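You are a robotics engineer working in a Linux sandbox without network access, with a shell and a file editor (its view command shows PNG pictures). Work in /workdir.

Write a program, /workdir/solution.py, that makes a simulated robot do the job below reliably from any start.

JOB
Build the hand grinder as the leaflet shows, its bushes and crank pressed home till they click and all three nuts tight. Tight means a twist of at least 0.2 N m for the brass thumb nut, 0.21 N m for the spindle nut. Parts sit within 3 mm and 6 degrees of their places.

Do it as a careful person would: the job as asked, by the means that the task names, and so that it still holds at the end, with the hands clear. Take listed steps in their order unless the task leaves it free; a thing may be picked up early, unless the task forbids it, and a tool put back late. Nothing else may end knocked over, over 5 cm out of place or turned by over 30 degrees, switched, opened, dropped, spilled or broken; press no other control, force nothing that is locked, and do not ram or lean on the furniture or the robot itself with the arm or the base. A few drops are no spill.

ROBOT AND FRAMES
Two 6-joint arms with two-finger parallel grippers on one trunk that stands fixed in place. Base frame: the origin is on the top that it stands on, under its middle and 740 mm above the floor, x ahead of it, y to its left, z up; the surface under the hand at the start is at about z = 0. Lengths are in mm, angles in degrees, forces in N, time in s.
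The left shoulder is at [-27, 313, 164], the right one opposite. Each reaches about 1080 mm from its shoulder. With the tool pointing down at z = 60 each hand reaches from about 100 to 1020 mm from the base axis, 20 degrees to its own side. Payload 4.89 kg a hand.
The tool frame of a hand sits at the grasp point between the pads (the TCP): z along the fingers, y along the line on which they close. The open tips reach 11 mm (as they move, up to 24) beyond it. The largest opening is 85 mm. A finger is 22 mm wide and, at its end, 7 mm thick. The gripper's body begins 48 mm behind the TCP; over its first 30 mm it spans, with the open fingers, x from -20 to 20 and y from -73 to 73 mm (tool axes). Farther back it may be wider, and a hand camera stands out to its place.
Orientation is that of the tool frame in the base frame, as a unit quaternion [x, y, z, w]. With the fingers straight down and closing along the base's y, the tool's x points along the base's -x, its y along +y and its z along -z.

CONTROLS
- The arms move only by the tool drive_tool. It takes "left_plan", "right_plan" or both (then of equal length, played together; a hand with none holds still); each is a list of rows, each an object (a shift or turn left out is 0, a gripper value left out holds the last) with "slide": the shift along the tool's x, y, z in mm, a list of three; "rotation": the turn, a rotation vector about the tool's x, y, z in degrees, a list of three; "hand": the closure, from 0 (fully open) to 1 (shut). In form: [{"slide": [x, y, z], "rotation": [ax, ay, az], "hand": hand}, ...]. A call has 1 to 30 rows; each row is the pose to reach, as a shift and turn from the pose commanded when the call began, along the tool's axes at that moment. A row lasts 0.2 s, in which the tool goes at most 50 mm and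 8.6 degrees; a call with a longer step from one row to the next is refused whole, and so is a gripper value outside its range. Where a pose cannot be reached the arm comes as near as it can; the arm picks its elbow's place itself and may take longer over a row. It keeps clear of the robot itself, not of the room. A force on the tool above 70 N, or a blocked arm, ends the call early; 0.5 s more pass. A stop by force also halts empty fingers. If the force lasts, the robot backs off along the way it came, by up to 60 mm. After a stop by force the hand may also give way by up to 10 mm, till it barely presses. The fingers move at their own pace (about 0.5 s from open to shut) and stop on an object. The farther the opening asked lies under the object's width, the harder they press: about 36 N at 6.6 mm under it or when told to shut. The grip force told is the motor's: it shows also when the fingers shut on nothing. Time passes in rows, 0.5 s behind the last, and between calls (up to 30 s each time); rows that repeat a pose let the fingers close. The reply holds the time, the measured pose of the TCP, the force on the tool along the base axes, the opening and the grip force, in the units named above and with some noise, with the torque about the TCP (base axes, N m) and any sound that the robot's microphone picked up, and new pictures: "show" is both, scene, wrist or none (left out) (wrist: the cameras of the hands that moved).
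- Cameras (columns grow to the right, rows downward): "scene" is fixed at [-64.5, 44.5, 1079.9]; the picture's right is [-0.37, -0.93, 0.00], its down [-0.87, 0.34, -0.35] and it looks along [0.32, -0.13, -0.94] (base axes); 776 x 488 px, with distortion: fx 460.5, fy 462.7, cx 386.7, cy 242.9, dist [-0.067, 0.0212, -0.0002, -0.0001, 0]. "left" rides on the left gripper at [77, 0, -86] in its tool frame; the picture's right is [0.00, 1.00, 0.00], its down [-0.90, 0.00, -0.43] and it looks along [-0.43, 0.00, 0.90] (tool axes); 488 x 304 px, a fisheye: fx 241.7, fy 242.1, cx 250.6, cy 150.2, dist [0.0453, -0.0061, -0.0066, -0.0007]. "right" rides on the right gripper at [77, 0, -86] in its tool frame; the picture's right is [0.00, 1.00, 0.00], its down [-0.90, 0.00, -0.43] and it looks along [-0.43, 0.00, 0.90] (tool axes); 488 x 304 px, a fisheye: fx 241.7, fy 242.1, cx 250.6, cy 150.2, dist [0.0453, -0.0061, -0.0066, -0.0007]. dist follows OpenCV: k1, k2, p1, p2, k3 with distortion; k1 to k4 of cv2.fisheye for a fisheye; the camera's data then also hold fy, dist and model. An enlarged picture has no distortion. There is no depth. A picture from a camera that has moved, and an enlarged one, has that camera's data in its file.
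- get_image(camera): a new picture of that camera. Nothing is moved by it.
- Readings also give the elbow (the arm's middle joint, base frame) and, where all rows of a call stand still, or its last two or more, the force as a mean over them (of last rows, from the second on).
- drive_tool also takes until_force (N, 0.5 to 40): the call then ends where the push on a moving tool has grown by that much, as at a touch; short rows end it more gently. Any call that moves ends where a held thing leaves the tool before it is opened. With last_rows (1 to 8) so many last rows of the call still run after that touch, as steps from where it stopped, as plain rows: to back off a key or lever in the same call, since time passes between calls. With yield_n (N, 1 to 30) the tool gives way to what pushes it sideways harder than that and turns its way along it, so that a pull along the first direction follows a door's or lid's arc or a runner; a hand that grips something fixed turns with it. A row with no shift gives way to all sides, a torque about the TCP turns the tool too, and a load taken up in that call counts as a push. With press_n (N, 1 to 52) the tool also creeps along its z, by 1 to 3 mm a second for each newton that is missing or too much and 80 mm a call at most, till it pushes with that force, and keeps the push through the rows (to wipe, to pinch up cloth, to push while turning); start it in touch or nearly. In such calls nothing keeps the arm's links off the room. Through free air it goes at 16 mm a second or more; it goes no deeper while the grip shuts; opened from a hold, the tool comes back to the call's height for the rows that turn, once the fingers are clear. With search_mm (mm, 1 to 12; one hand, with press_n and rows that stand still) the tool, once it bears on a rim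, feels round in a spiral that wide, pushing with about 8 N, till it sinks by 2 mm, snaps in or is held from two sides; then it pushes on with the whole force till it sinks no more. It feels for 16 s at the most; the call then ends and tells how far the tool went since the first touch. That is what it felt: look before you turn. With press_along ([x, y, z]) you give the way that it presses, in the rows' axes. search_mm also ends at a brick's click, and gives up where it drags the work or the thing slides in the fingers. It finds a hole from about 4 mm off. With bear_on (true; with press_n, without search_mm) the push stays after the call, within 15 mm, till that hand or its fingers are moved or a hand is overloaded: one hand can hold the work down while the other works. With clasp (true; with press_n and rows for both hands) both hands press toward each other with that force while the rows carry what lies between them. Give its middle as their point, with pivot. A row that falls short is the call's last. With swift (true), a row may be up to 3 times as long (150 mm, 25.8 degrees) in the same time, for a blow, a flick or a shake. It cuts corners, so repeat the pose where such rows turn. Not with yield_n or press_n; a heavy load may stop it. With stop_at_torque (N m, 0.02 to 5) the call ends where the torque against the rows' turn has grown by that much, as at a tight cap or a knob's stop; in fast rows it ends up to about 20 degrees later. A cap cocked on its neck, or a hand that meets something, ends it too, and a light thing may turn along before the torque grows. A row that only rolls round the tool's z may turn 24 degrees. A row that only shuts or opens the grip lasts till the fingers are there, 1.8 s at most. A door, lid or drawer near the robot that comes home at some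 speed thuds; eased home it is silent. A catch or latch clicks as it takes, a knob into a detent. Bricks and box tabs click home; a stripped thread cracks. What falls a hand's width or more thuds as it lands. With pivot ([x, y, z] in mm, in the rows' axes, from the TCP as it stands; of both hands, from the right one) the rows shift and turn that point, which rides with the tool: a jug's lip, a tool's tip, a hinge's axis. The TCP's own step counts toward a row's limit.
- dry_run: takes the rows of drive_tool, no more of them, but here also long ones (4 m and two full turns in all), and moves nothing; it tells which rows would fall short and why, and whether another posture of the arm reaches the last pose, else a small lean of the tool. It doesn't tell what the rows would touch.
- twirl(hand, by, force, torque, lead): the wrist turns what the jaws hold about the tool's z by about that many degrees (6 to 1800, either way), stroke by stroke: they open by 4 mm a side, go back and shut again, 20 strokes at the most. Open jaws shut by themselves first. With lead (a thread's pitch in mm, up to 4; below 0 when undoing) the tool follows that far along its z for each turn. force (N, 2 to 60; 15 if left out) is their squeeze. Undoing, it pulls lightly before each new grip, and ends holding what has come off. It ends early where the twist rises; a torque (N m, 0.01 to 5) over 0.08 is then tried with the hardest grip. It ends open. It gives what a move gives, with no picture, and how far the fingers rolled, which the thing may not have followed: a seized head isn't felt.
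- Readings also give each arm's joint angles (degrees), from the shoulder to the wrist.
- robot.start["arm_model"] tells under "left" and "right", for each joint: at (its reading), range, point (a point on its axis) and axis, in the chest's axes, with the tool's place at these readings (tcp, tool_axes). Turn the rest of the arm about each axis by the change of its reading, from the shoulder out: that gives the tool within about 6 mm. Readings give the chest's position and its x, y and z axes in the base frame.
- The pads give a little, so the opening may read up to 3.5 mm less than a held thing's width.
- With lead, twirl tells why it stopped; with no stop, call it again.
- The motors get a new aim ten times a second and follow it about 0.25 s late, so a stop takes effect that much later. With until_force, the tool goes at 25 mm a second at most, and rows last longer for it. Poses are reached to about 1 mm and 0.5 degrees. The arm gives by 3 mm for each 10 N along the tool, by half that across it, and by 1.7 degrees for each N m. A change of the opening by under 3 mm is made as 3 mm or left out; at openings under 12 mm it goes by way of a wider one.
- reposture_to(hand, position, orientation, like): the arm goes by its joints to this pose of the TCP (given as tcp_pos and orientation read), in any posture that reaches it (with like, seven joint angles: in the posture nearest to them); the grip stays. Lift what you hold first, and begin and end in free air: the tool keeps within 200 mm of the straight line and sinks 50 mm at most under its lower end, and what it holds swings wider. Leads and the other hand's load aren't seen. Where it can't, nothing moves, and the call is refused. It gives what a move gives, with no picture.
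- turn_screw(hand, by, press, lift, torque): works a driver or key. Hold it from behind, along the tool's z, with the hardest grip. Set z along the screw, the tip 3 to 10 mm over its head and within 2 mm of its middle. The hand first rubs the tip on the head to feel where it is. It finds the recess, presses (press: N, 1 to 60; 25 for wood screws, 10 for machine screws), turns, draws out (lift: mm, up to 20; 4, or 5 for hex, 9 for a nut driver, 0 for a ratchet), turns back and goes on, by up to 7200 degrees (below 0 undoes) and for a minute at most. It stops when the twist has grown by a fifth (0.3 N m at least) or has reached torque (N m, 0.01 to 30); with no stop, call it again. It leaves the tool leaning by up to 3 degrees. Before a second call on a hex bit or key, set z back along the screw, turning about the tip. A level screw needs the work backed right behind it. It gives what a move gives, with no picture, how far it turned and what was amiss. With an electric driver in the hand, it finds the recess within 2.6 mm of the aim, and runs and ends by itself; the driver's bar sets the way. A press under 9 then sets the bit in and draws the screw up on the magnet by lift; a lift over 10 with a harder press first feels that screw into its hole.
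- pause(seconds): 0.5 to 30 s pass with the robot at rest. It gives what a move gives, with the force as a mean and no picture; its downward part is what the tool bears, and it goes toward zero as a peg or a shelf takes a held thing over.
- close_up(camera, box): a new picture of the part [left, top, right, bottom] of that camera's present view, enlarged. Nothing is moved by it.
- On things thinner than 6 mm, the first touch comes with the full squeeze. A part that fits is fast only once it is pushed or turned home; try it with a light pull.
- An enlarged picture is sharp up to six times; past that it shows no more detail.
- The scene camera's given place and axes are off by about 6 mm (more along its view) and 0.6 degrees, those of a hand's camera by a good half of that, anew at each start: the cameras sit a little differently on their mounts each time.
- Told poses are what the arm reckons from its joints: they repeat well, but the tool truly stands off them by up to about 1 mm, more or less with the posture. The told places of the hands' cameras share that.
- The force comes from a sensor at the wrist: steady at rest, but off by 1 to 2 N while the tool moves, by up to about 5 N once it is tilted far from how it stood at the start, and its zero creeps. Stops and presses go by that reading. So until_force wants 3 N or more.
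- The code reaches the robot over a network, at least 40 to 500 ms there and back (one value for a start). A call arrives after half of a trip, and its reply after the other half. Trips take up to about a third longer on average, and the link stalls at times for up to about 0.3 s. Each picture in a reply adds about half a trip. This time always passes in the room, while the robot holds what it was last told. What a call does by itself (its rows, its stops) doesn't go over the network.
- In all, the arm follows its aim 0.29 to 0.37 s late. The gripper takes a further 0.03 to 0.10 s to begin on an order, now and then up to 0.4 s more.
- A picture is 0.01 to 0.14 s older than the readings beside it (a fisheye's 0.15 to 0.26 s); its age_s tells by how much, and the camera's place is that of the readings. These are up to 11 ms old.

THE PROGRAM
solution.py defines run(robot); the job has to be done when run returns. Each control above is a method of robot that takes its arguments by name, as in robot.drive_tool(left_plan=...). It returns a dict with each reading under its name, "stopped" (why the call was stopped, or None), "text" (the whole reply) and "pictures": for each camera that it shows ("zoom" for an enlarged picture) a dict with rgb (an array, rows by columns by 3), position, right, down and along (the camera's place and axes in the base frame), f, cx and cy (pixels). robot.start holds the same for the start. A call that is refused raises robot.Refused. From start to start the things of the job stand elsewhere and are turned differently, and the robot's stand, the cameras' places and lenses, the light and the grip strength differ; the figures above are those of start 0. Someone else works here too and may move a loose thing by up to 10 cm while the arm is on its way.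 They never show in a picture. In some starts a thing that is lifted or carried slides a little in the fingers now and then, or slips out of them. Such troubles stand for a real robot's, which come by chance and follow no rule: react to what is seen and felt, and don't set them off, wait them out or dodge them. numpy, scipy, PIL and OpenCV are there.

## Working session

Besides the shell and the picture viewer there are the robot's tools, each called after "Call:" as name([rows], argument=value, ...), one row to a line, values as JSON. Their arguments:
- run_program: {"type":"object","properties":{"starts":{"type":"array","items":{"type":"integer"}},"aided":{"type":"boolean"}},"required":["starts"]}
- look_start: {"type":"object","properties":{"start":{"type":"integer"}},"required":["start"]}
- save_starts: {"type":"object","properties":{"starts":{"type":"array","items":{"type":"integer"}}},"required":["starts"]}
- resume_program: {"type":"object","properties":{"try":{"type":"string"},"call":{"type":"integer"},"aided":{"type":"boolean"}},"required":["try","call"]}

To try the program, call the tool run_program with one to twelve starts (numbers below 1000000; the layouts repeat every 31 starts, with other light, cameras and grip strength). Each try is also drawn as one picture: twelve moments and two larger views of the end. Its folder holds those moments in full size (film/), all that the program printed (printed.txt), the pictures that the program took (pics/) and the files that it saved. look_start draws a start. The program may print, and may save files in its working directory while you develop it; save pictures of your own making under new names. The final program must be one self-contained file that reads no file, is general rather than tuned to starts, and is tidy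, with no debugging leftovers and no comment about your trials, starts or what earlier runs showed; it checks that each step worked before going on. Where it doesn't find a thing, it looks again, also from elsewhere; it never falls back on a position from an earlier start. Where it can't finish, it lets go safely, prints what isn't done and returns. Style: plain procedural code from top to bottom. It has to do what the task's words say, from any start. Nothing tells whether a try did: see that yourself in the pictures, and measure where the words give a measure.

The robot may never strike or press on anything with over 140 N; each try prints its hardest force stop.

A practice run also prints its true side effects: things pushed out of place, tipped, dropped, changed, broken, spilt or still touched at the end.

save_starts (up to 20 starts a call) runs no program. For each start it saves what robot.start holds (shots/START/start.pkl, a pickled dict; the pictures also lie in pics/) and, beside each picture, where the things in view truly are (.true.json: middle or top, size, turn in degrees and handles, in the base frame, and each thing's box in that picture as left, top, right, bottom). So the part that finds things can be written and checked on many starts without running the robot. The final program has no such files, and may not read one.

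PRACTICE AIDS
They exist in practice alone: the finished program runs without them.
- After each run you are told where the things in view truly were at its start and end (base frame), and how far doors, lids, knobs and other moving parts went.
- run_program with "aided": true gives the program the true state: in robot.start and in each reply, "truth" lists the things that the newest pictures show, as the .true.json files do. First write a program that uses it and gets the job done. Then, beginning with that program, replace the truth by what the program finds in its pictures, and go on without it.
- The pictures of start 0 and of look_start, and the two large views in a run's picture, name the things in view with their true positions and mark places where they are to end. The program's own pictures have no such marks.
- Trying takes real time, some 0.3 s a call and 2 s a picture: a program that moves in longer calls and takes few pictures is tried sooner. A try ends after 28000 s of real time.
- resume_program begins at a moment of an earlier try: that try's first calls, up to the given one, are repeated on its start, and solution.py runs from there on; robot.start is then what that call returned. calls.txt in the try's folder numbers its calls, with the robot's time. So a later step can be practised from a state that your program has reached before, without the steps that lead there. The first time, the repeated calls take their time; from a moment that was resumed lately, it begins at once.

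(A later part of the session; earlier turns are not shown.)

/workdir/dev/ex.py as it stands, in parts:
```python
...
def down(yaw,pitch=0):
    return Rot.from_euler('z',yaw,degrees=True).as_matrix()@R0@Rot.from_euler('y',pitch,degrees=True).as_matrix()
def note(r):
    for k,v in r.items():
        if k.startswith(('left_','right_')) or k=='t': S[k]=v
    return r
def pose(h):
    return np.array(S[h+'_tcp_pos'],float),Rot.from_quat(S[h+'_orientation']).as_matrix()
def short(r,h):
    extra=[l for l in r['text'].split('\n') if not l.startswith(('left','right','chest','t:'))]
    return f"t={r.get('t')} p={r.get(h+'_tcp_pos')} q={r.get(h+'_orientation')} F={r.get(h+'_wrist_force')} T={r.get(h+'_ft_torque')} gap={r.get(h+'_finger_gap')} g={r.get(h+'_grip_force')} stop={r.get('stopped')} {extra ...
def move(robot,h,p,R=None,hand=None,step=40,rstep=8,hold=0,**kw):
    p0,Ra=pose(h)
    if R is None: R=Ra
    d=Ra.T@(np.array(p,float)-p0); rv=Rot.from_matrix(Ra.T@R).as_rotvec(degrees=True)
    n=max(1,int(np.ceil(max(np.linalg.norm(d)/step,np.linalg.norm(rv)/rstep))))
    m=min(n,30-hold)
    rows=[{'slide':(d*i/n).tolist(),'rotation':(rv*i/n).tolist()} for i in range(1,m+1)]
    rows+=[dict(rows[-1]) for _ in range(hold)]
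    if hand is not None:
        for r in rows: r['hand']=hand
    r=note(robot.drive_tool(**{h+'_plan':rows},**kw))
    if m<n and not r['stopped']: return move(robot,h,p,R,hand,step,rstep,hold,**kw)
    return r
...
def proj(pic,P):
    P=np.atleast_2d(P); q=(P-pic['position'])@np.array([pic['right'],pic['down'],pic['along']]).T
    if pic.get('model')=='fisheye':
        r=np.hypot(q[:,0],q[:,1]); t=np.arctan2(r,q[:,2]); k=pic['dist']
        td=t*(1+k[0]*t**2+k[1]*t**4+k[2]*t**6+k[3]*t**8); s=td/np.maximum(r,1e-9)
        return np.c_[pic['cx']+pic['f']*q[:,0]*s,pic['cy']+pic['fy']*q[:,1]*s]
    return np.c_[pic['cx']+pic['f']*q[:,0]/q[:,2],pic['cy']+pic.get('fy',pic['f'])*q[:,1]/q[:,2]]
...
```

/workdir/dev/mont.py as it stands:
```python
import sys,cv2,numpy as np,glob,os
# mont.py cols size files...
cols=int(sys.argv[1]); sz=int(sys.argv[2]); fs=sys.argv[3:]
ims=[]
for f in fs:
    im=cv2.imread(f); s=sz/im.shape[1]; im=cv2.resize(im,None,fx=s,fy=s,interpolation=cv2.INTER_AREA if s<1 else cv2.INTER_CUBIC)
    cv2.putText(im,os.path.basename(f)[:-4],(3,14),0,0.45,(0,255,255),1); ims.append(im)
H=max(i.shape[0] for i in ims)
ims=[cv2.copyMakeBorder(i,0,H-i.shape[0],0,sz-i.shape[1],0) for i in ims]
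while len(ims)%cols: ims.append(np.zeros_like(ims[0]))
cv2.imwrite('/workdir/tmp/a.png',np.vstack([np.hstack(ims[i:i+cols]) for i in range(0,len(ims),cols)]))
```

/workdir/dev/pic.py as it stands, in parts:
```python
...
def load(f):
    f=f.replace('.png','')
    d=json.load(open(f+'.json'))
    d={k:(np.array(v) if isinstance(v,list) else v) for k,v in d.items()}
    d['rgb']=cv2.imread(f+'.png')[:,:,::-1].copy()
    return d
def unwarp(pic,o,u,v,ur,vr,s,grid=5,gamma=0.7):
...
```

View /workdir/tmp/a.png

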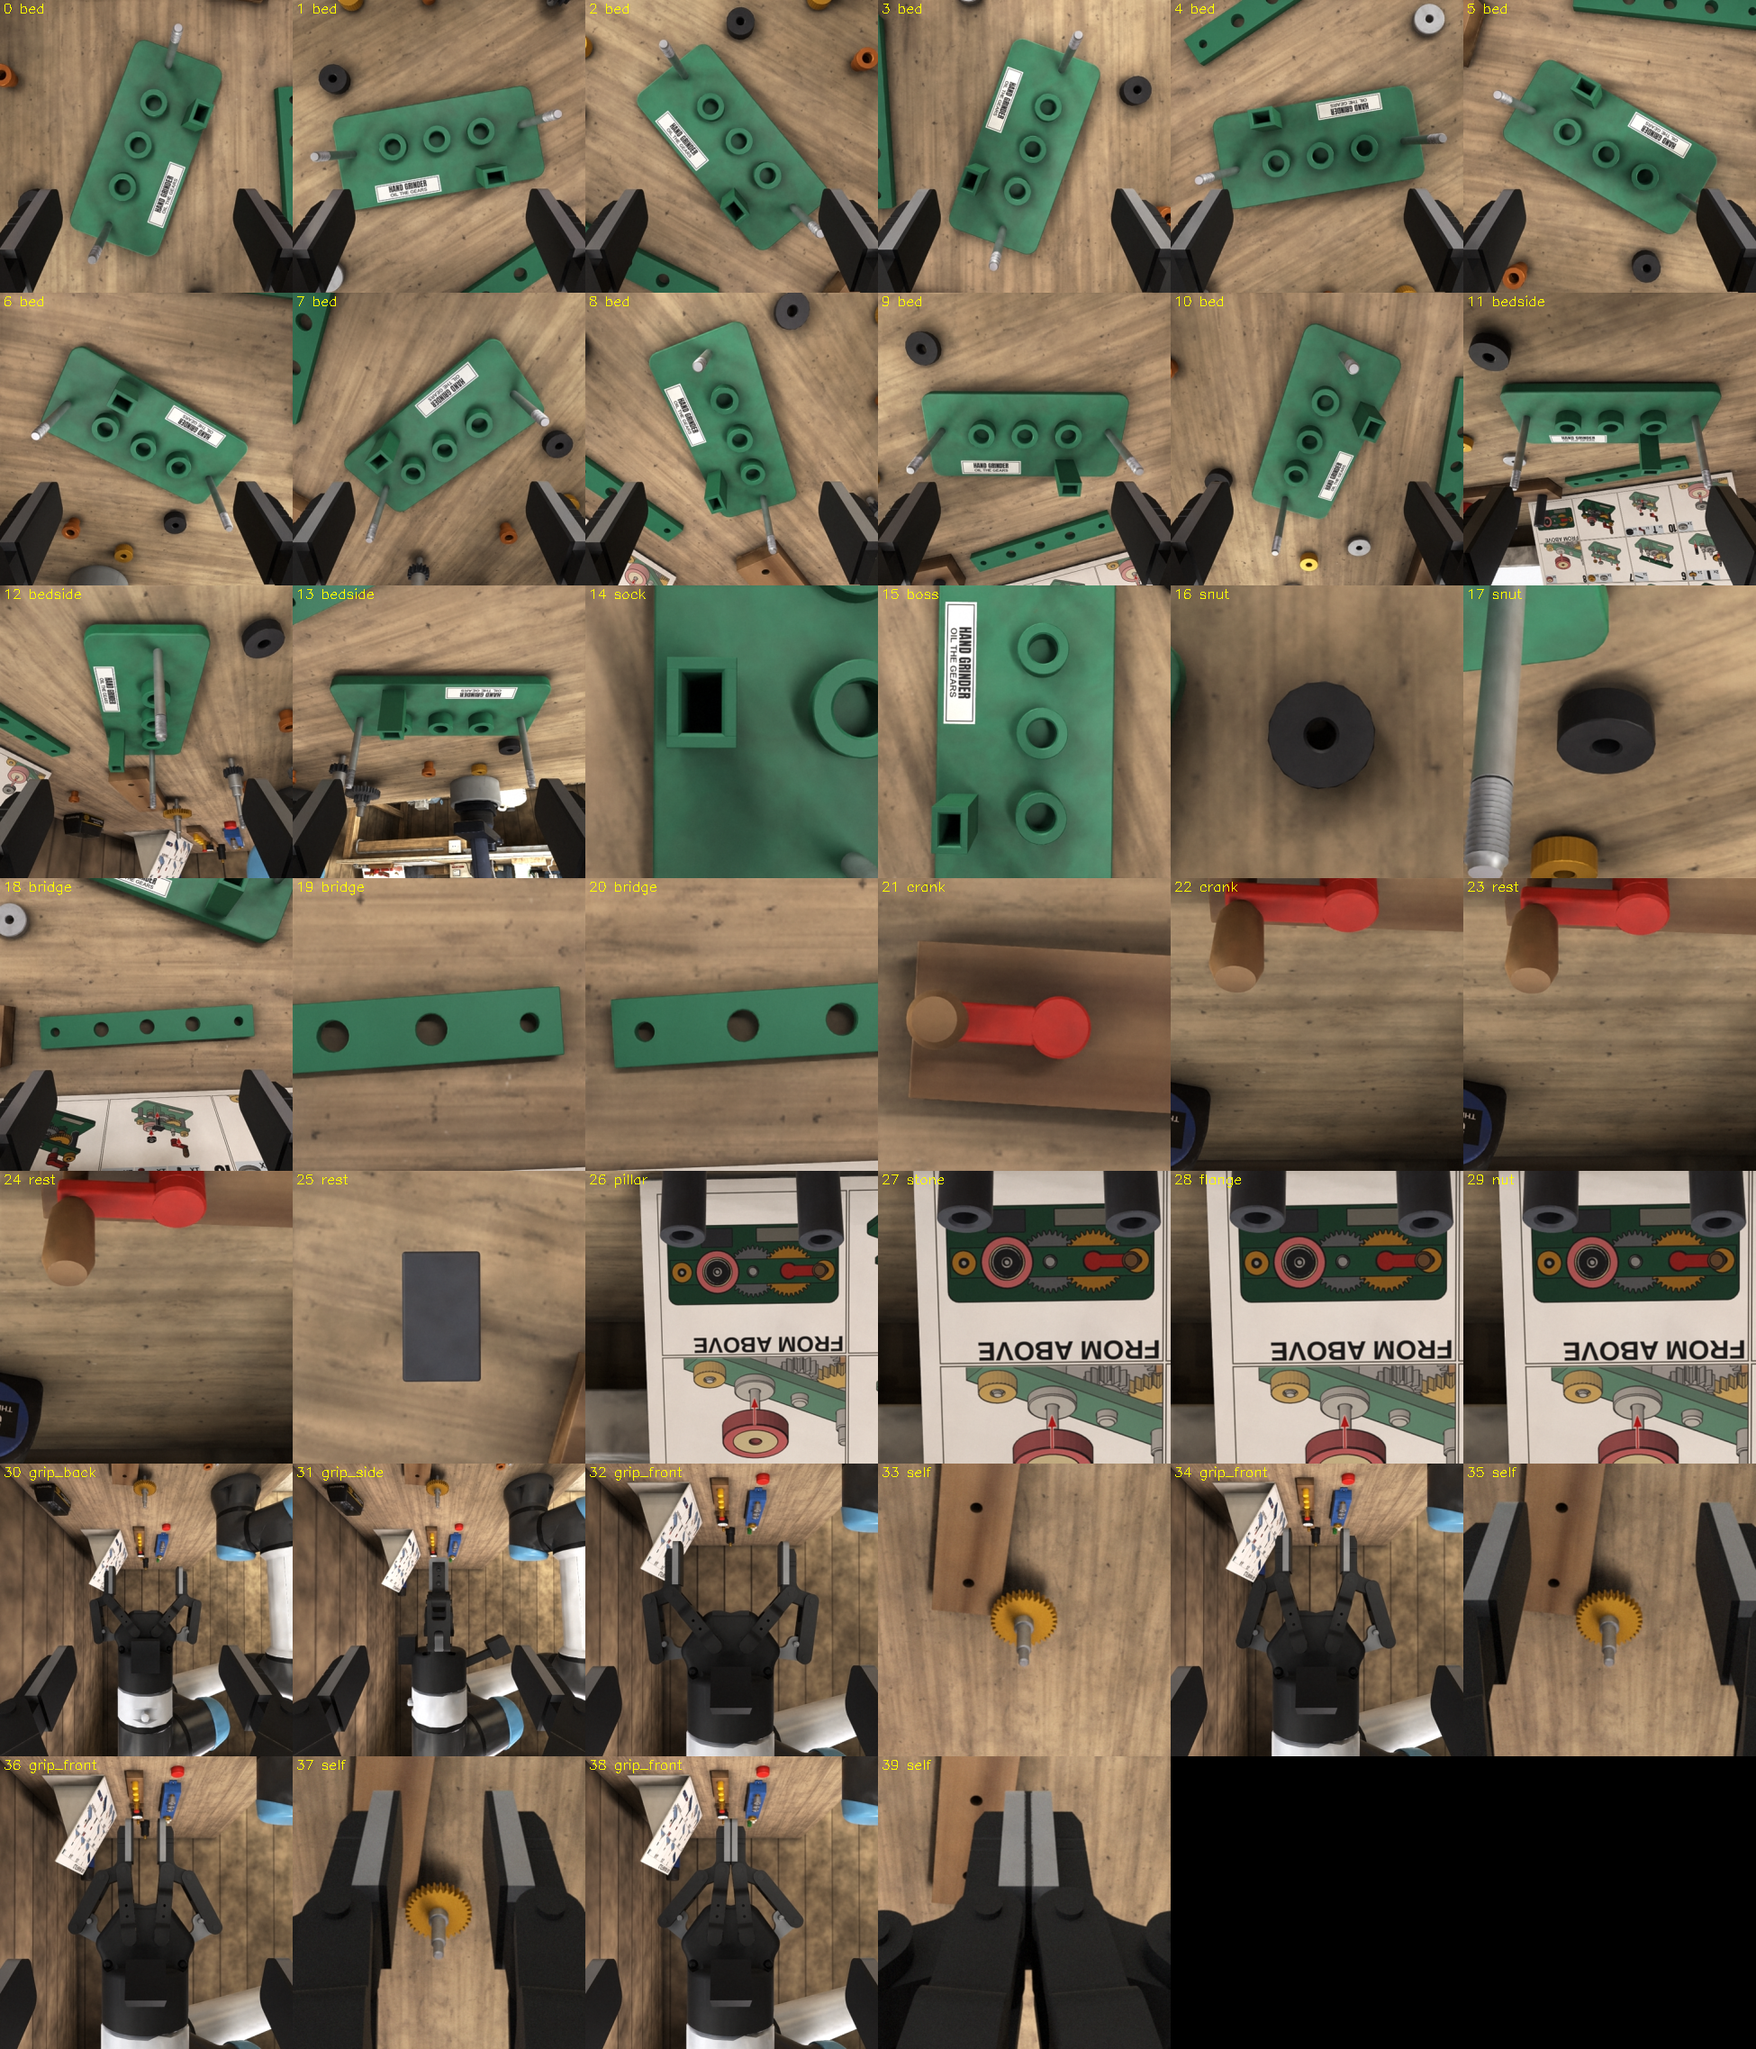

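```bash
cd /workdir; cat > dev/ba.py <<'E'
import sys; sys.path.insert(0,'/workdir/dev')
from pic import *
import pickle
from scipy.spatial.transform import Rotation as Rot
from scipy.optimize import least_squares
o=pickle.load(open('/workdir/runs/007_start3/out.pkl','rb'))
views=o[:14]
s=2.5; x0,y0=287-190,-31-190; N=int(380*s)
X,Y=np.meshgrid(x0+np.arange(N)/s,y0+np.arange(N)/s)
orth=[]
for p in views:
    q=proj(p,np.c_[X.ravel(),Y.ravel(),0*X.ravel()]).reshape(N,N,2).astype(np.float32)
    rgb=p['rgb'].astype(np.float32)
    wood=((rgb[...,0]>rgb[...,1]*1.08)&(rgb[...,1]>rgb[...,2]*1.08)&(rgb[...,0]<rgb[...,2]*2.0)).astype(np.float32)
    wood=(cv2.blur(wood,(5,5))>0.7).astype(np.float32)
    g=np.log(rgb.mean(2)+5); g=cv2.GaussianBlur(g,(0,0),0.7)-cv2.GaussianBlur(g,(0,0),4)
    orth.append((cv2.remap(g,q[...,0],q[...,1],cv2.INTER_CUBIC),cv2.remap(wood,q[...,0],q[...,1],cv2.INTER_NEAREST)))
M=[];W=28;Sr=14
for i in range(14):
  for j in range(i+1,14):
    for cy in range(50,N-50,56):
      for cx in range(50,N-50,56):
        a=orth[i];b=orth[j]
        if a[1][cy-W-8:cy+W+8,cx-W-8:cx+W+8].min()<1 or b[1][cy-W-8:cy+W+8,cx-W-8:cx+W+8].min()<1: continue
        r=cv2.matchTemplate(b[0][cy-W-Sr:cy+W+Sr,cx-W-Sr:cx+W+Sr],a[0][cy-W:cy+W,cx-W:cx+W],cv2.TM_CCOEFF_NORMED)
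        v,u=np.unravel_index(r.argmax(),r.shape)
        if r.max()<.7 or min(u,v)<1 or max(u,v)>2*Sr-1: continue
        g=np.array([r[v,u+1]-r[v,u-1],r[v+1,u]-r[v-1,u]])/2
        H=np.array([[r[v,u+1]+r[v,u-1]-2*r[v,u],0],[0,r[v+1,u]+r[v-1,u]-2*r[v,u]]]); H[0,1]=H[1,0]=(r[v+1,u+1]+r[v-1,u-1]-r[v+1,u-1]-r[v-1,u+1])/4
        if np.linalg.eigvalsh(H).max()>-0.005: continue
        d=-np.linalg.solve(H,g)+[u-Sr,v-Sr]
        A=np.array([x0+cx/s,y0+cy/s,0]);B=A+[d[0]/s,d[1]/s,0]
        ray=lambda p,P:np.array([p['right'],p['down'],p['along']])@(P-p['position'])
        M.append((i,j,*ray(views[i],A),*ray(views[j],B)))
M=np.array(M);print(len(M),np.bincount(np.r_[M[:,0],M[:,1]].astype(int)))
I=M[:,0].astype(int);J=M[:,1].astype(int)
def res(poses,z=0):
    T=np.array([p[0] for p in poses]);C=np.array([p[1] for p in poses])
    def hit(k,r):
        d=np.einsum('nij,nj->ni',C[k],r); return (T[k]+d*((z-T[k][:,2])/d[:,2])[:,None])[:,:2]
    return (hit(I,M[:,2:5])-hit(J,M[:,5:8])).ravel()
told=[(p['position'],np.array([p['right'],p['down'],p['along']]).T) for p in views]
CAMR=np.array([[0,1,0],[-0.9026,0,-0.4305],[-0.4305,0,0.9026]])
viatcp=[(p['tcp'][0]+p['tcp'][1]@[77,0,-87],p['tcp'][1]@CAMR.T) for p in views]
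def corr(base,x): return [(t+C@x[:3],C@Rot.from_rotvec(x[3:6],degrees=True).as_matrix()) for t,C in base]
for name,base in (('told cam',told),('via tcp',viatcp)):
    print(name,'raw',np.median(abs(res(base))))
    f=least_squares(lambda x:res(corr(base,x),x[6]),np.zeros(7),loss='soft_l1',f_scale=.15)
    print(f.x.round(3),np.median(abs(f.fun)))
    f=least_squares(lambda x:res(corr(base,x),0),np.zeros(6),loss='soft_l1',f_scale=.15)
    print(f.x.round(3),np.median(abs(f.fun)))
    if name=='told cam': best=corr(base,f.x); xc=f.x
def free(x): return [(t+x[6*k:6*k+3],Rot.from_rotvec(x[6*k+3:6*k+6],degrees=True).as_matrix()@C) for k,(t,C) in enumerate(best)]
f=least_squares(lambda x:np.r_[res(free(x)),x*np.tile([.2,.2,.2,1,1,1],14)],np.zeros(84),loss='soft_l1',f_scale=.15)
print(np.median(abs(f.fun[:-84])));print(f.x.reshape(-1,6).round(2))
pickle.dump((xc,free(f.x)),open('/workdir/tmp/cal7.pkl','wb'))
E
python3 dev/ba.py; sed -n 20,30p runs/007_start3/printed.txt | cut -c1-200
```

```text
3403 [540 551 536 558 562 515 524 511 542 445 526 256 423 317]
told cam raw 1.4686067625299302
[-0.607  0.333  2.652  0.322  0.177 -0.003  0.965] 0.186661227199437
[-0.683 -0.08  -3.376  0.258  0.19  -0.008] 0.21601426338165197
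via tcp raw 1.482431778990465
[ 0.03   0.262  4.257  0.371  0.07   0.296 -0.032] 0.1873442486252408
[0.03  0.276 4.457 0.373 0.069 0.295] 0.1873206019225293
0.034305508962949816
[[ 0.26 -0.67 -0.63  0.13  0.16 -0.05]
 [ 0.99 -0.15 -0.64  0.06  0.24 -0.04]
 [ 0.46  0.64 -0.68 -0.08  0.2  -0.03]
 [-0.39  0.93 -0.29 -0.12  0.05 -0.03]
 [-0.9   0.17 -0.46 -0.01 -0.03 -0.05]
 [-0.8  -0.41 -0.54  0.11 -0.03 -0.06]
 [-0.73  0.1   0.02 -0.02 -0.01 -0.03]
 [-0.23  0.44 -0.02 -0.08  0.08 -0.03]
 [ 0.62  0.22 -0.19 -0.04  0.22 -0.02]
 [ 0.21 -0.32 -0.1   0.1   0.16 -0.04]
 [-0.07 -0.21 -0.1   0.14  0.06 -0.04]
 [-0.6  -0.57  0.71  0.15  0.14 -0.01]
 [ 0.7  -0.57  0.6  -0.01  0.25  0.03]
 [ 0.37  0.63  0.8  -0.11  0.07  0.01]]
bridge ['stopped', 'text', '3.83 times; it has an f, cx and cy of its own', 'truth', 'pictures'] 3.83 times; it has an f, cx and cy of its own 924.6 246.2 244.5 [ 0.0013  0.002  -1.    ] (488, 488, 3)
bridge ['stopped', 'text', '3.83 times; it has an f, cx and cy of its own', 'truth', 'pictures'] 3.83 times; it has an f, cx and cy of its own 924.6 246.2 244.5 [ 0.0011 -0.0038 -1.    ] (488, 488, 3)
crank ['stopped', 'text', '5.19 times; it has an f, cx and cy of its own', 'truth', 'pictures'] 5.19 times; it has an f, cx and cy of its own 1253.4 247.1 244.8 [ 0.001  -0.0037 -1.    ] (488, 488, 3)
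crank ['stopped', 'text', '4.97 times; it has an f, cx and cy of its own', 'truth', 'pictures'] 4.97 times; it has an f, cx and cy of its own 1202.0 246.9 245.0 [ 0.8056 -0.0023 -0.5925] (488, 488, 3)
rest ['stopped', 'text', '4.82 times; it has an f, cx and cy of its own', 'truth', 'pictures'] 4.82 times; it has an f, cx and cy of its own 1166.1 246.8 245.0 [ 0.8055 -0.0023 -0.5926] (488, 488, 3)
rest ['stopped', 'text', '4.82 times; it has an f, cx and cy of its own', 'truth', 'pictures'] 4.82 times; it has an f, cx and cy of its own 1166.1 246.8 245.0 [ 0.8055 -0.0022 -0.5926] (488, 488, 3)
rest ['stopped', 'text', '4.46 times; it has an f, cx and cy of its own', 'truth', 'pictures'] 4.46 times; it has an f, cx and cy of its own 1077.6 246.6 244.6 [ 1.6e-03  4.0e-04 -1.0e+00] (488, 488, 
pillar ['stopped', 'text', '4.82 times; it has an f, cx and cy of its own', 'truth', 'pictures'] 4.82 times; it has an f, cx and cy of its own 1166.1 246.8 245.0 [ 0.9301  0.0016 -0.3671] (488, 488, 3
stone ['stopped', 'text', '5.86 times; it has an f, cx and cy of its own', 'truth', 'pictures'] 5.86 times; it has an f, cx and cy of its own 1416.2 247.5 245.3 [ 0.9301  0.0016 -0.3672] (488, 488, 3)
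flange ['stopped', 'text', '5.86 times; it has an f, cx and cy of its own', 'truth', 'pictures'] 5.86 times; it has an f, cx and cy of its own 1416.2 247.5 245.3 [ 0.9301  0.0017 -0.3672] (488, 488, 3
nut ['stopped', 'text', '5.86 times; it has an f, cx and cy of its own', 'truth', 'pictures'] 5.86 times; it has an f, cx and cy of its own 1416.2 247.5 245.3 [ 0.9301  0.0016 -0.3672] (488, 488, 3)
```

```bash
cd /workdir; cat > dev/ba2.py <<'E'
import pickle,numpy as np
from scipy.spatial.transform import Rotation as Rot
from scipy.optimize import least_squares
np.set_printoptions(suppress=True,linewidth=200)
o=pickle.load(open('/workdir/runs/007_start3/out.pkl','rb'));views=o[:14]
xc,fr=pickle.load(open('/workdir/tmp/cal7.pkl','rb'))
told=[(p['position'],np.array([p['right'],p['down'],p['along']]).T) for p in views]
CAMR=np.array([[0,1,0],[-0.9026,0,-0.4305],[-0.4305,0,0.9026]])
viatcp=[(p['tcp'][0]+p['tcp'][1]@[77,0,-87],p['tcp'][1]@CAMR.T) for p in views]
def res(x,base):
    G=Rot.from_rotvec(x[6:9],degrees=True).as_matrix(); c=np.array([287,-31,0]); out=[]
    for (t,C),(tf,Cf) in zip(base,fr):
        t2=G@(t+C@x[:3]-c)*(1+x[12]/1000)+c+x[9:12]; C2=G@C@Rot.from_rotvec(x[3:6],degrees=True).as_matrix()
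        out.append(np.r_[t2-tf,Rot.from_matrix(C2@Cf.T).as_rotvec(degrees=True)*4])
    return np.array(out)
for b in (told,viatcp):
    f=least_squares(lambda x:res(x,b).ravel(),np.zeros(13))
    print(f.x.round(2)); print((res(f.x,b)/[1,1,1,4,4,4]).round(2))
print('told - viatcp in base frame')
for (t,C),(t2,C2) in zip(told,viatcp): print((t-t2).round(2),Rot.from_matrix(C@C2.T).as_rotvec(degrees=True).round(2))
E
python3 dev/ba2.py
```

```text
[-0.44  0.69  1.12  0.37  0.13  0.22  0.02  0.07  0.2  -0.37  0.1  -1.17 18.33]
[[-0.02 -0.09  0.08 -0.01 -0.02  0.02]
 [-0.19 -0.    0.09 -0.04 -0.04  0.01]
 [ 0.11 -0.02  0.14 -0.02 -0.06  0.  ]
 [ 0.15 -0.11 -0.25  0.02 -0.04  0.  ]
 [ 0.11  0.07 -0.08  0.03 -0.02  0.02]
 [ 0.05  0.06 -0.   -0.01  0.01  0.03]
 [ 0.14  0.   -0.22  0.01 -0.03 -0.01]
 [ 0.1   0.11 -0.16 -0.02 -0.02 -0.  ]
 [-0.17  0.1   0.22  0.   -0.04 -0.01]
 [ 0.2   0.    0.21 -0.    0.01  0.  ]
 [-0.12 -0.28  0.08 -0.01 -0.03  0.  ]
 [-0.05  0.1   0.29  0.06 -0.02  0.04]
 [-0.34  0.11  0.11 -0.02  0.02  0.  ]
 [ 0.02 -0.06 -0.5  -0.07 -0.04  0.02]]
[-0.38  0.51  2.17  0.39  0.15  0.19  0.01 -0.03  0.21 -0.54  0.46 -0.25 19.42]
[[ 0.22 -0.08 -0.09 -0.04  0.01  0.03]
 [-0.33 -0.06  0.03 -0.03 -0.06  0.01]
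 [-0.09  0.21 -0.02  0.02 -0.01  0.04]
 [ 0.07 -0.03  0.08  0.01  0.04 -0.07]
 [ 0.05 -0.03 -0.04 -0.01  0.05 -0.12]
 [-0.18 -0.09 -0.05  0.02  0.02 -0.01]
 [ 0.08  0.05  0.08  0.04 -0.02  0.04]
 [ 0.03  0.13 -0.14  0.08 -0.03  0.07]
 [ 0.08 -0.05 -0.02  0.04  0.06 -0.01]
 [ 0.12  0.15  0.06 -0.05  0.04 -0.02]
 [-0.01  0.07  0.15  0.03 -0.   -0.09]
 [ 0.05 -0.27 -0.17 -0.01  0.05  0.03]
 [-0.13 -0.04  0.04 -0.05 -0.03 -0.02]
 [ 0.06  0.03  0.09 -0.04 -0.06  0.05]]
told - viatcp in base frame
[-0.83  0.54  0.32] [ 0.05 -0.16  0.04]
[-0.64  0.58  0.22] [ 0.01 -0.08  0.05]
[-0.65  0.12  0.31] [-0.03 -0.12  0.01]
[-0.65  0.14 -0.17] [-0.01 -0.16  0.12]
[-0.48  0.33  0.1 ] [-0.   -0.18  0.18]
[-0.26  0.49  0.19] [-0.05 -0.14  0.08]
[-0.74  0.26  0.07] [-0.04 -0.13  0.01]
[-0.68  0.49  0.26] [-0.13 -0.1  -0.02]
[-0.79  0.69  0.27] [-0.06 -0.18  0.05]
[-0.39  0.21  0.1 ] [ 0.05 -0.12  0.08]
[-0.71 -0.13  0.07] [-0.02 -0.14  0.15]
[-0.06  0.54  0.44] [ 0.05 -0.15  0.06]
[-0.51  1.05  0.37] [ 0.   -0.06  0.07]
[-1.06  0.48  0.29] [-0.03 -0.11  0.02]
```

```bash
cd /workdir; cat > dev/m7.py <<'E'
import sys; sys.path.insert(0,'/workdir/dev')
from pic import *
import pickle
from scipy.spatial.transform import Rotation as Rot
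np.set_printoptions(suppress=True,linewidth=200)
o=pickle.load(open('/workdir/runs/007_start3/out.pkl','rb'))
CAMR=np.array([[0,1,0],[-0.9026,0,-0.4305],[-0.4305,0,0.9026]])
x=np.array([-0.3,0.4,3.2,0.38,0.12,0.24])
for p in o:
    if p['hand']!='right': continue
    t,C=p['tcp'][0]+p['tcp'][1]@[77,0,-87],p['tcp'][1]@CAMR.T
    p['position']=t+C@x[:3]; C=C@Rot.from_rotvec(x[3:6],degrees=True).as_matrix()
    p['right'],p['down'],p['along']=C.T
def ax(a): a=np.radians(a); return np.array([np.cos(a),np.sin(a),0]),np.array([-np.sin(a),np.cos(a),0])
E
python3 - <<'E'
import sys; sys.path.insert(0,'/workdir/dev')
from m7 import *
u,v=ax(70)
a=unwarp(o[1],[287,-31,12],u,v,(-120,120),(-60,60),7.5)
c=np.array([287,-31,0])
b=unwarp(o[11],c+v*9,u,[0,0,1],(-120,120),(-10,105),7.5)
cv2.imwrite('/workdir/tmp/a.png',np.vstack([a,b]))
E
```

```text
(no output)
```

View /workdir/tmp/a.png

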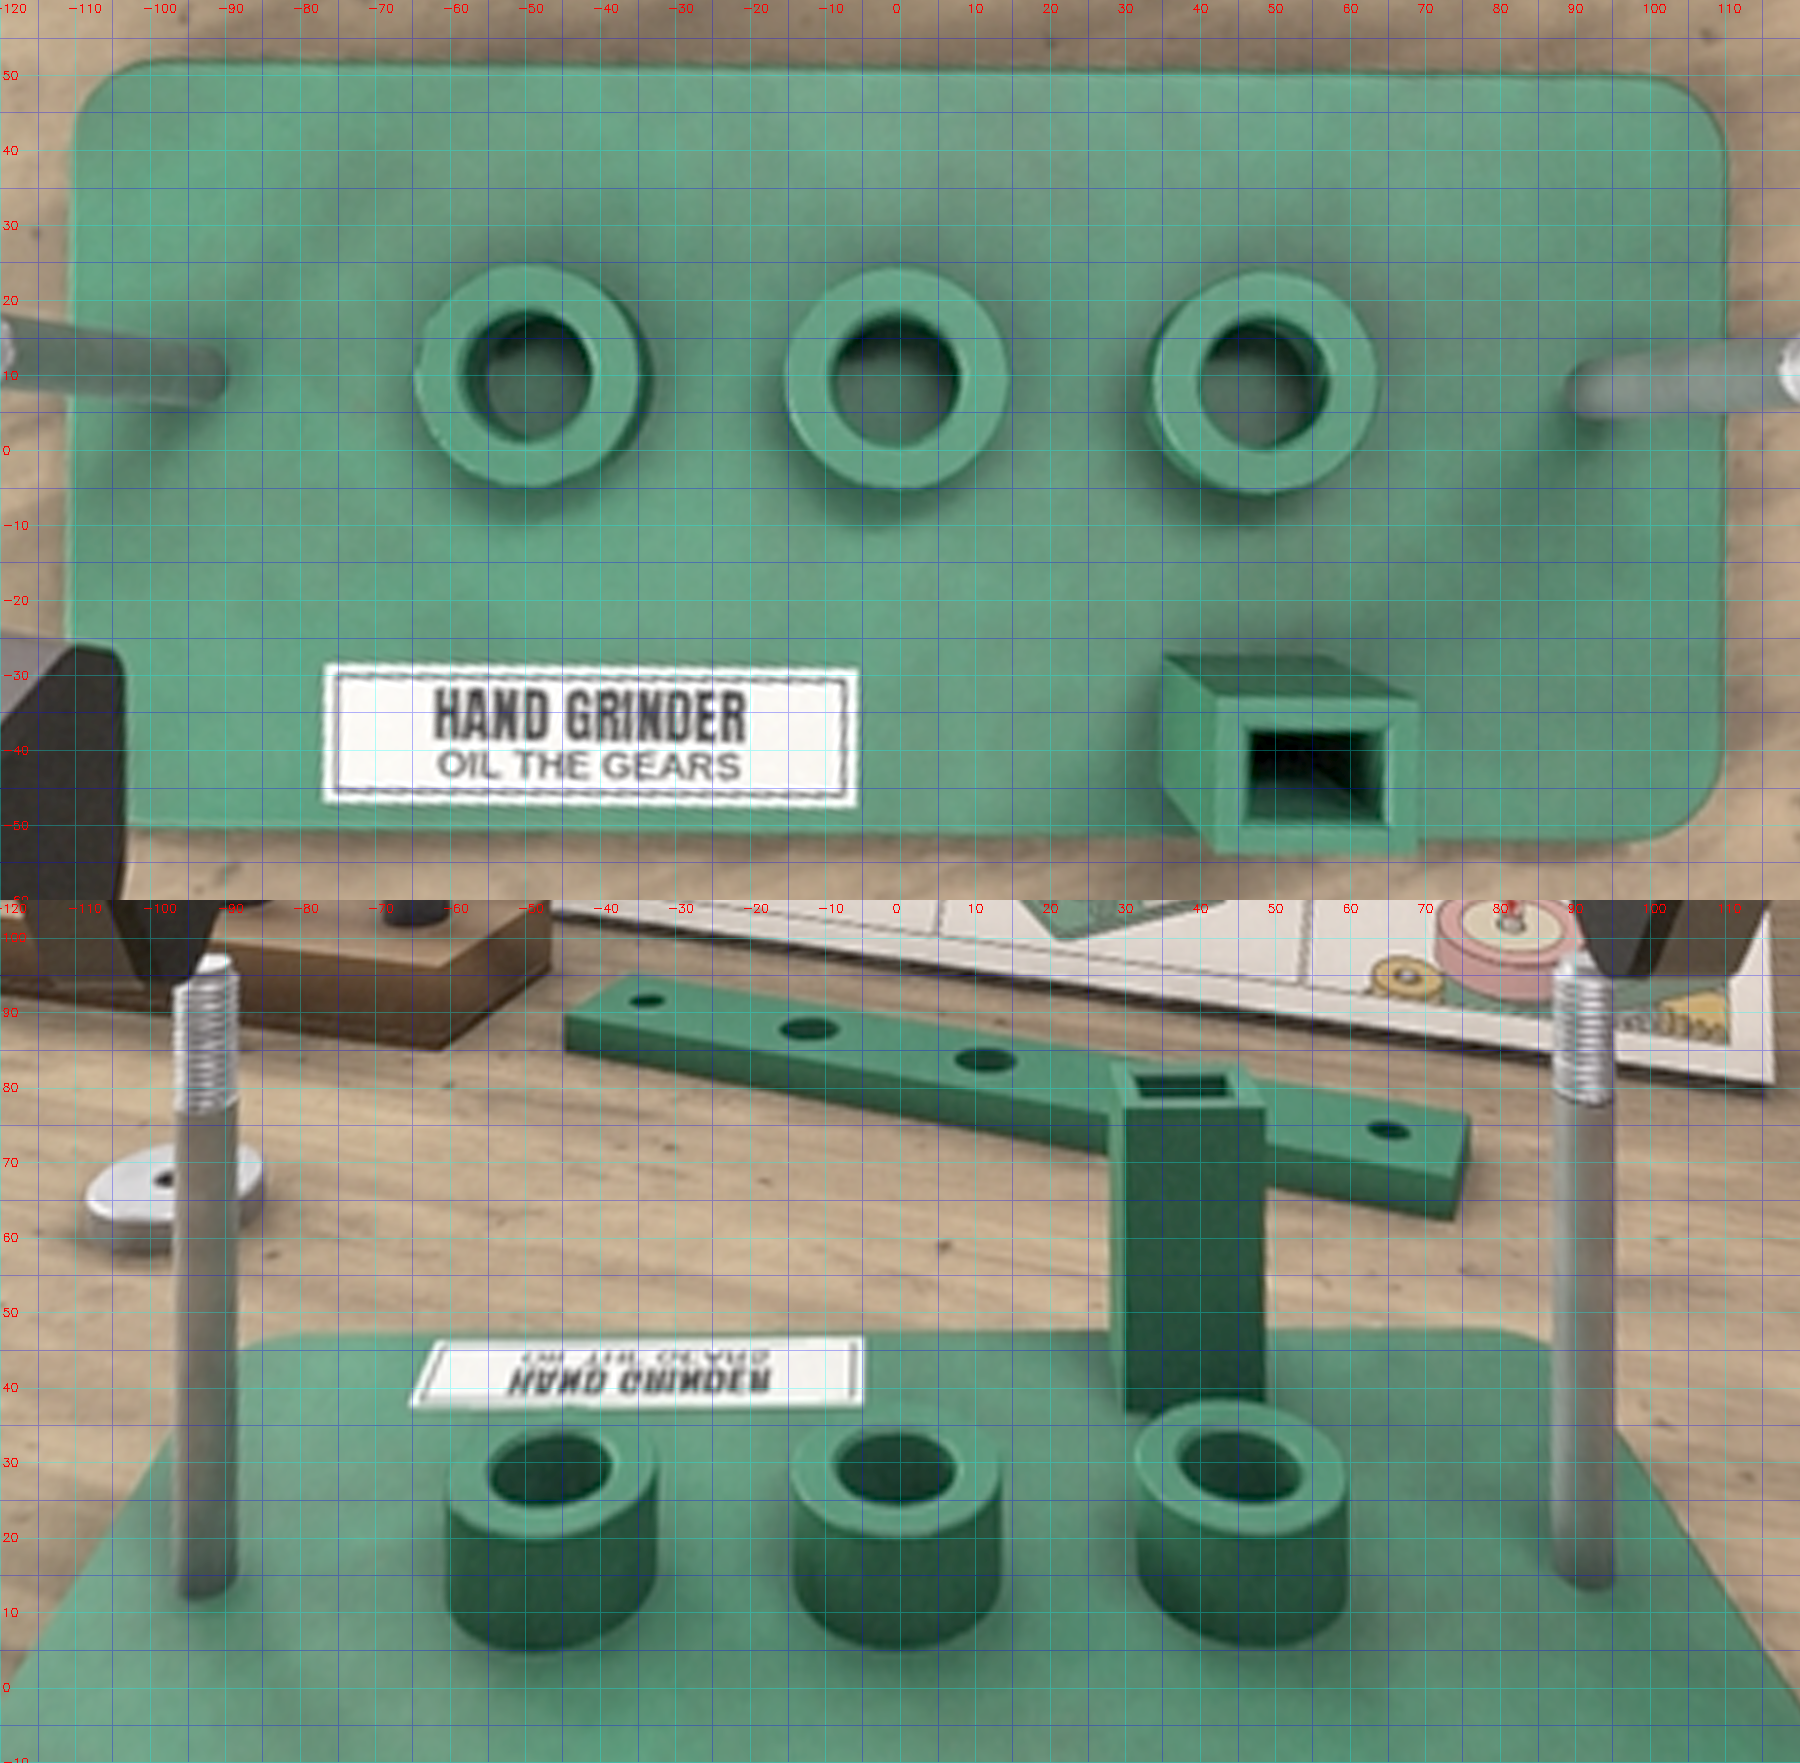

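```bash
cd /workdir; cat > solution.py <<'E'
import sys; sys.path.insert(0,'/workdir/dev')
from ex import *
def sproj(pic,P):
    q=(np.array(P)-pic['position'])@np.array([pic['right'],pic['down'],pic['along']]).T
    x,y=q[:2]/q[2]; r2=x*x+y*y; k=pic['dist']; s=1+k[0]*r2+k[1]*r2*r2
    return pic['cx']+pic['f']*x*s,pic['cy']+pic['fy']*y*s
def run(robot):
    note(robot.start)
    sc=robot.start['pictures']['scene']
    T={t['name']:t for t in robot.start['truth']}
    pil=[t for t in robot.start['truth'] if t['name']=='spacer pillar']
    a,b=np.array(pil[0]['centre']),np.array(pil[1]['centre'])
    for n,c in (('crank',b+(b-a)*2.3),('rest',T['tool rest']['centre']),('pillar',(a+b)/2),('pole',(0,0,70))):
        u,v=sproj(sc,c); w=65 if n!='pole' else 130
        try:
            r=robot.close_up(camera='scene',box=[max(0,u-w),max(0,v-w*.63),min(776,u+w),min(488,v+w*.63)])
            print(n,c)
        except robot.Refused as e: print(n,e)
    if abs(sc['position'][0]-68)>1: return
    def dry(h,p,R):
        p0,Ra=pose(h)
        t0=time.time()
        r=robot.dry_run(**{h+'_plan':[{'slide':(Ra.T@(np.array(p)-p0)).tolist(),'rotation':Rot.from_matrix(Ra.T@R).as_rotvec(degrees=True).tolist()}]})
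        print(h,p,list(r.keys()),repr(r['text']),round(time.time()-t0,2))
    dry('left',[300,100,50],down(0))
    dry('left',[100,0,30],down(180+20))
    dry('left',[100,0,30],down(-170))
    dry('left',[100,0,30],down(0))
    dry('left',[0,0,30],down(-90))
    dry('left',[0,0,200],down(-90))
    dry('left',[200,420,50],down(0))
    dry('left',[250,420,50],down(0))
    dry('left',[250,420,50],down(90))
    dry('left',[300,420,50],down(90))
    dry('left',[500,-500,50],down(0))
    dry('left',[574,-286,320],down(0))
    dry('right',[330,-415,140],down(0,-45))
    dry('right',[430,-415,140],down(0,-45))
    dry('right',[530,-415,140],down(0,-45))
    dry('right',[430,-415,140],down(0,45))
    for x,y,yaw,pitch,z in ((150,0,-90,25.5,330),(60,150,-90,25.5,330),(250,0,-170,-30,200),(120,150,-130,-25,200)):
        r=move(robot,'left',[x,y,z],down(yaw,pitch),hold=1);print(short(r,'left'))
        r=robot.close_up(camera='left',box=[100,0,400,300])
E
```

```text
(no output)
```

Call:
run_program(starts=[6,4], aided=true)

```text
start 6: the program ran to its end; ended at 18 s after 28 calls; force stops 0; side effects: none; picture: runs/008_start6/film.png
truly, at the start (base frame, mm): grinder bed middle [317.0, 73.0, 49.0], turned -83.0 degrees; drive gear middle [547.0, 347.0, 46.0], turned 144.0 degrees; double gear middle [337.0, 446.0, 31.0], turned -143.0 degrees; pinion spindle middle [214.0, -35.0, 56.0], turned 151.0 degrees; spacer pillar middle [430.0, -170.0, 50.0], turned -90.0 degrees; spacer pillar middle [430.0, -225.0, 50.0], turned -90.0 degrees; bridge bar middle [429.0, 70.0, 5.0], turned -91.0 degrees; steel flange middle [198.0, 162.0, 4.0], turned -143.0 degrees; small grindstone middle [201.0, -105.0, 8.0], turned 91.0 degrees; steel flange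 middle [577.0, -217.0, 4.0], turned -111.0 degrees; tool rest middle [320.0, -368.0, 42.0], turned 149.0 degrees; bronze bush middle [178.0, 245.0, 11.0], turned -117.0 degrees; bronze bush middle [236.0, 250.0, 11.0], turned -97.0 degrees; bronze bush middle [280.0, 317.0, 11.0], turned 83.0 degrees; brass thumb nut middle [217.0, -232.0, 7.0], turned -110.0 degrees; brass thumb nut middle [135.0, -291.0, 7.0], turned -143.0 degrees
truly, at the end (base frame, mm): grinder bed middle [317.0, 73.0, 49.0], turned -83.0 degrees; drive gear middle [547.0, 347.0, 46.0], turned 144.0 degrees; double gear middle [337.0, 446.0, 31.0], turned -143.0 degrees; pinion spindle middle [214.0, -35.0, 56.0], turned 151.0 degrees; spacer pillar middle [430.0, -170.0, 50.0], turned -90.0 degrees; spacer pillar middle [430.0, -225.0, 50.0], turned -90.0 degrees; bridge bar middle [429.0, 70.0, 5.0], turned -91.0 degrees; steel flange middle [198.0, 162.0, 4.0], turned -143.0 degrees; small grindstone middle [201.0, -105.0, 8.0], turned 91.0 degrees; steel flange middle [577.0, -217.0, 4.0], turned -111.0 degrees; tool rest middle [320.0, -368.0, 42.0], turned 149.0 degrees; bronze bush middle [178.0, 245.0, 11.0], turned -117.0 degrees; bronze bush middle [236.0, 250.0, 11.0], turned -97.0 degrees; bronze bush middle [280.0, 317.0, 11.0], turned 83.0 degrees; brass thumb nut middle [217.0, -232.0, 7.0], turned -110.0 degrees; brass thumb nut middle [135.0, -291.0, 7.0], turned -143.0 degrees
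th the tool turned by [-11.0, 11.0, 0.0] degrees about the base axes)" 0.14
left [250, 420, 50] ['stopped', 'text', 'left hand would fall short', 'truth', 'pictures'] "left hand would fall short: row 1 (row 1: the arm would meet the robot's body; short by 27.0 mm and 6.0 degrees; no clear posture reaches the last pose from here; it does with the tool turned by [-11.0, 11.0, 0.0] degrees about the base axes)" 0.14
left [300, 420, 50] ['stopped', 'text', 'every row is in reach', 'truth', 'pictures'] 'every row is in reach' 0.13
left [500, -500, 50] ['stopped', 'text', 'left hand would fall short', 'truth', 'pictures'] 'left hand would fall short: row 1 (row 1: the arm would meet the other arm; short by 287.0 mm and 0.0 degrees; no clear posture reaches the last pose from here)' 0.18
left [574, -286, 320] ['stopped', 'text', 'left hand would fall short', 'truth', 'pictures'] 'left hand would fall short: row 1 (row 1: the arm would meet the other arm; short by 81.0 mm and 0.0 degrees; no clear posture reaches the last pose from here; it does with the tool turned by [-30.0, 0.0, 0.0] degrees about the base axes)' 0.15
right [330, -415, 140] ['stopped', 'text', 'right hand would fall short', 'truth', 'pictures'] "right hand would fall short: row 1 (row 1: the arm would meet the robot's body; short by 66.0 mm and 9.0 degrees; no clear posture reaches the last pose from here; it does with the tool turned by [0.0, 30.0, 0.0] degrees about the base axes)" 0.14
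right [430, -415, 140] ['stopped', 'text', 'right hand would fall short', 'truth', 'pictures'] "right hand would fall short: row 1 (row 1: the arm would meet the robot's body; short by 25.0 mm and 4.0 degrees; another posture of the arm reaches the last pose)" 0.11
right [530, -415, 140] ['stopped', 'text', 'every row is in reach', 'truth', 'pictures'] 'every row is in reach' 0.11
right [430, -415, 140] ['stopped', 'text', 'every row is in reach', 'truth', 'pictures'] 'every row is in reach' 0.32
t=8.8 p=[149.6, 0.4, 329.9] q=[0.691, 0.688, 0.156, -0.156] F=[-0.4, 0.4, -0.9] T=[0.04, -0.07, -0.02] gap=85.2 g=0.1 stop=None []
t=11.2 p=[59.6, 149.3, 329.8] q=[0.69, 0.689, 0.155, -0.156] F=[-0.7, 0.3, -0.7] T=[0.05, -0.11, -0.03] gap=85.2 g=0.0 stop=None []
t=15.2 p=[251.4, 1.0, 200.3] q=[0.962, 0.086, -0.257, 0.022] F=[0.3, 0.4, 0.2] T=[-0.03, 0.0, 0.01] gap=85.2 g=0.0 stop=None []
t=17.8 p=[119.5, 150.3, 199.6] q=[0.884, 0.413, -0.198, 0.094] F=[1.0, -0.2, 0.1] T=[0.07, 0.11, -0.04] gap=85.2 g=0.1 stop=None []

start 4: the program ran to its end; ended at 0 s after 4 calls; force stops 0; side effects: none; picture: runs/008_start4/film.png
truly, at the start (base frame, mm): grinder bed middle [205.0, -48.0, 49.0], turned 78.0 degrees; drive gear middle [163.0, 214.0, 46.0], turned 107.0 degrees; double gear middle [521.0, 187.0, 34.0], turned 11.0 degrees; pinion spindle middle [323.0, -90.0, 56.0], turned 98.0 degrees; spacer pillar middle [439.0, -375.0, 50.0], turned -90.0 degrees; spacer pillar middle [439.0, -430.0, 50.0], turned -90.0 degrees; bridge bar middle [460.0, -196.0, 5.0], turned 93.0 degrees; steel flange middle [356.0, -318.0, 4.0], turned -113.0 degrees; small grindstone middle [273.0, -560.0, 8.0], turned 142.0 degrees; steel flange middle [258.0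, -240.0, 4.0], turned -29.0 degrees; tool rest middle [529.0, -535.0, 42.0], turned 176.0 degrees; bronze bush middle [316.0, 10.0, 11.0], turned 53.0 degrees; bronze bush middle [317.0, 161.0, 11.0], turned 6.0 degrees; bronze bush middle [174.0, 125.0, 11.0], turned -136.0 degrees; brass thumb nut middle [109.0, -274.0, 7.0], turned 71.0 degrees; brass thumb nut middle [589.0, -466.0, 7.0], turned 149.0 degrees
truly, at the end (base frame, mm): grinder bed middle [205.0, -48.0, 49.0], turned 78.0 degrees; drive gear middle [163.0, 214.0, 46.0], turned 107.0 degrees; double gear middle [521.0, 187.0, 34.0], turned 11.0 degrees; pinion spindle middle [323.0, -90.0, 56.0], turned 98.0 degrees; spacer pillar middle [439.0, -375.0, 50.0], turned -90.0 degrees; spacer pillar middle [439.0, -430.0, 50.0], turned -90.0 degrees; bridge bar middle [460.0, -196.0, 5.0], turned 93.0 degrees; steel flange middle [356.0, -318.0, 4.0], turned -113.0 degrees; small grindstone middle [273.0, -560.0, 8.0], turned 142.0 degrees; steel flange middle [258.0, -240.0, 4.0], turned -29.0 degrees; tool rest middle [529.0, -535.0, 42.0], turned 176.0 degrees; bronze bush middle [316.0, 10.0, 11.0], turned 53.0 degrees; bronze bush middle [317.0, 161.0, 11.0], turned 6.0 degrees; bronze bush middle [174.0, 125.0, 11.0], turned -136.0 degrees; brass thumb nut middle [109.0, -274.0, 7.0], turned 71.0 degrees; brass thumb nut middle [589.0, -466.0, 7.0], turned 149.0 degrees
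crank [ 439.  -556.5   50. ]
rest [529.0, -535.0, 42.0]
pillar [ 439.  -402.5   50. ]
pole (0, 0, 70)
```

```bash
cd /workdir; grep -E "^left|^right" runs/008_start6/printed.txt | sed 's/\[.stopped.*pictures.\]//' | head -9; python3 dev/mont.py 4 488 runs/008_start6/pics/*zoom.png runs/008_start4/pics/*zoom.png
```

```text
left [300, 100, 50]  'every row is in reach' 0.15
left [100, 0, 30]  'every row is in reach' 0.1
left [100, 0, 30]  'every row is in reach' 0.11
left [100, 0, 30]  "left hand would fall short: row 1 (row 1: the arm would meet the robot's body; short by 10.0 mm and 0.0 degrees; no clear posture reaches the last pose from here; it does with the tool turned by [-15.0, 0.0, 0.0] degrees about the base axes)" 0.15
left [0, 0, 30]  "left hand would fall short: row 1 (row 1: the arm would meet the robot's body; short by 104.0 mm and 15.0 degrees; no clear posture reaches the last pose from here)" 0.17
left [0, 0, 200]  "left hand would fall short: row 1 (row 1: the arm would meet the robot's body; short by 61.0 mm and 10.0 degrees; no clear posture reaches the last pose from here)" 0.15
left [200, 420, 50]  "left hand would fall short: row 1 (row 1: the arm would meet the robot's body; short by 94.0 mm and 0.0 degrees; no clear posture reaches the last pose from here; it does with the tool turned by [0.0, 30.0, 0.0] degrees about the base axes)" 0.14
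left [250, 420, 50]  "left hand would fall short: row 1 (row 1: the arm would meet the robot's body; short by 27.0 mm and 0.0 degrees; no clear posture reaches the last pose from here; it does with the tool turned by [-11.0, 11.0, 0.0] degrees about the base axes)" 0.14
left [250, 420, 50]  "left hand would fall short: row 1 (row 1: the arm would meet the robot's body; short by 27.0 mm and 6.0 degrees; no clear posture reaches the last pose from here; it does with the tool turned by [-11.0, 11.0, 0.0] degrees about the base axes)" 0.14
```

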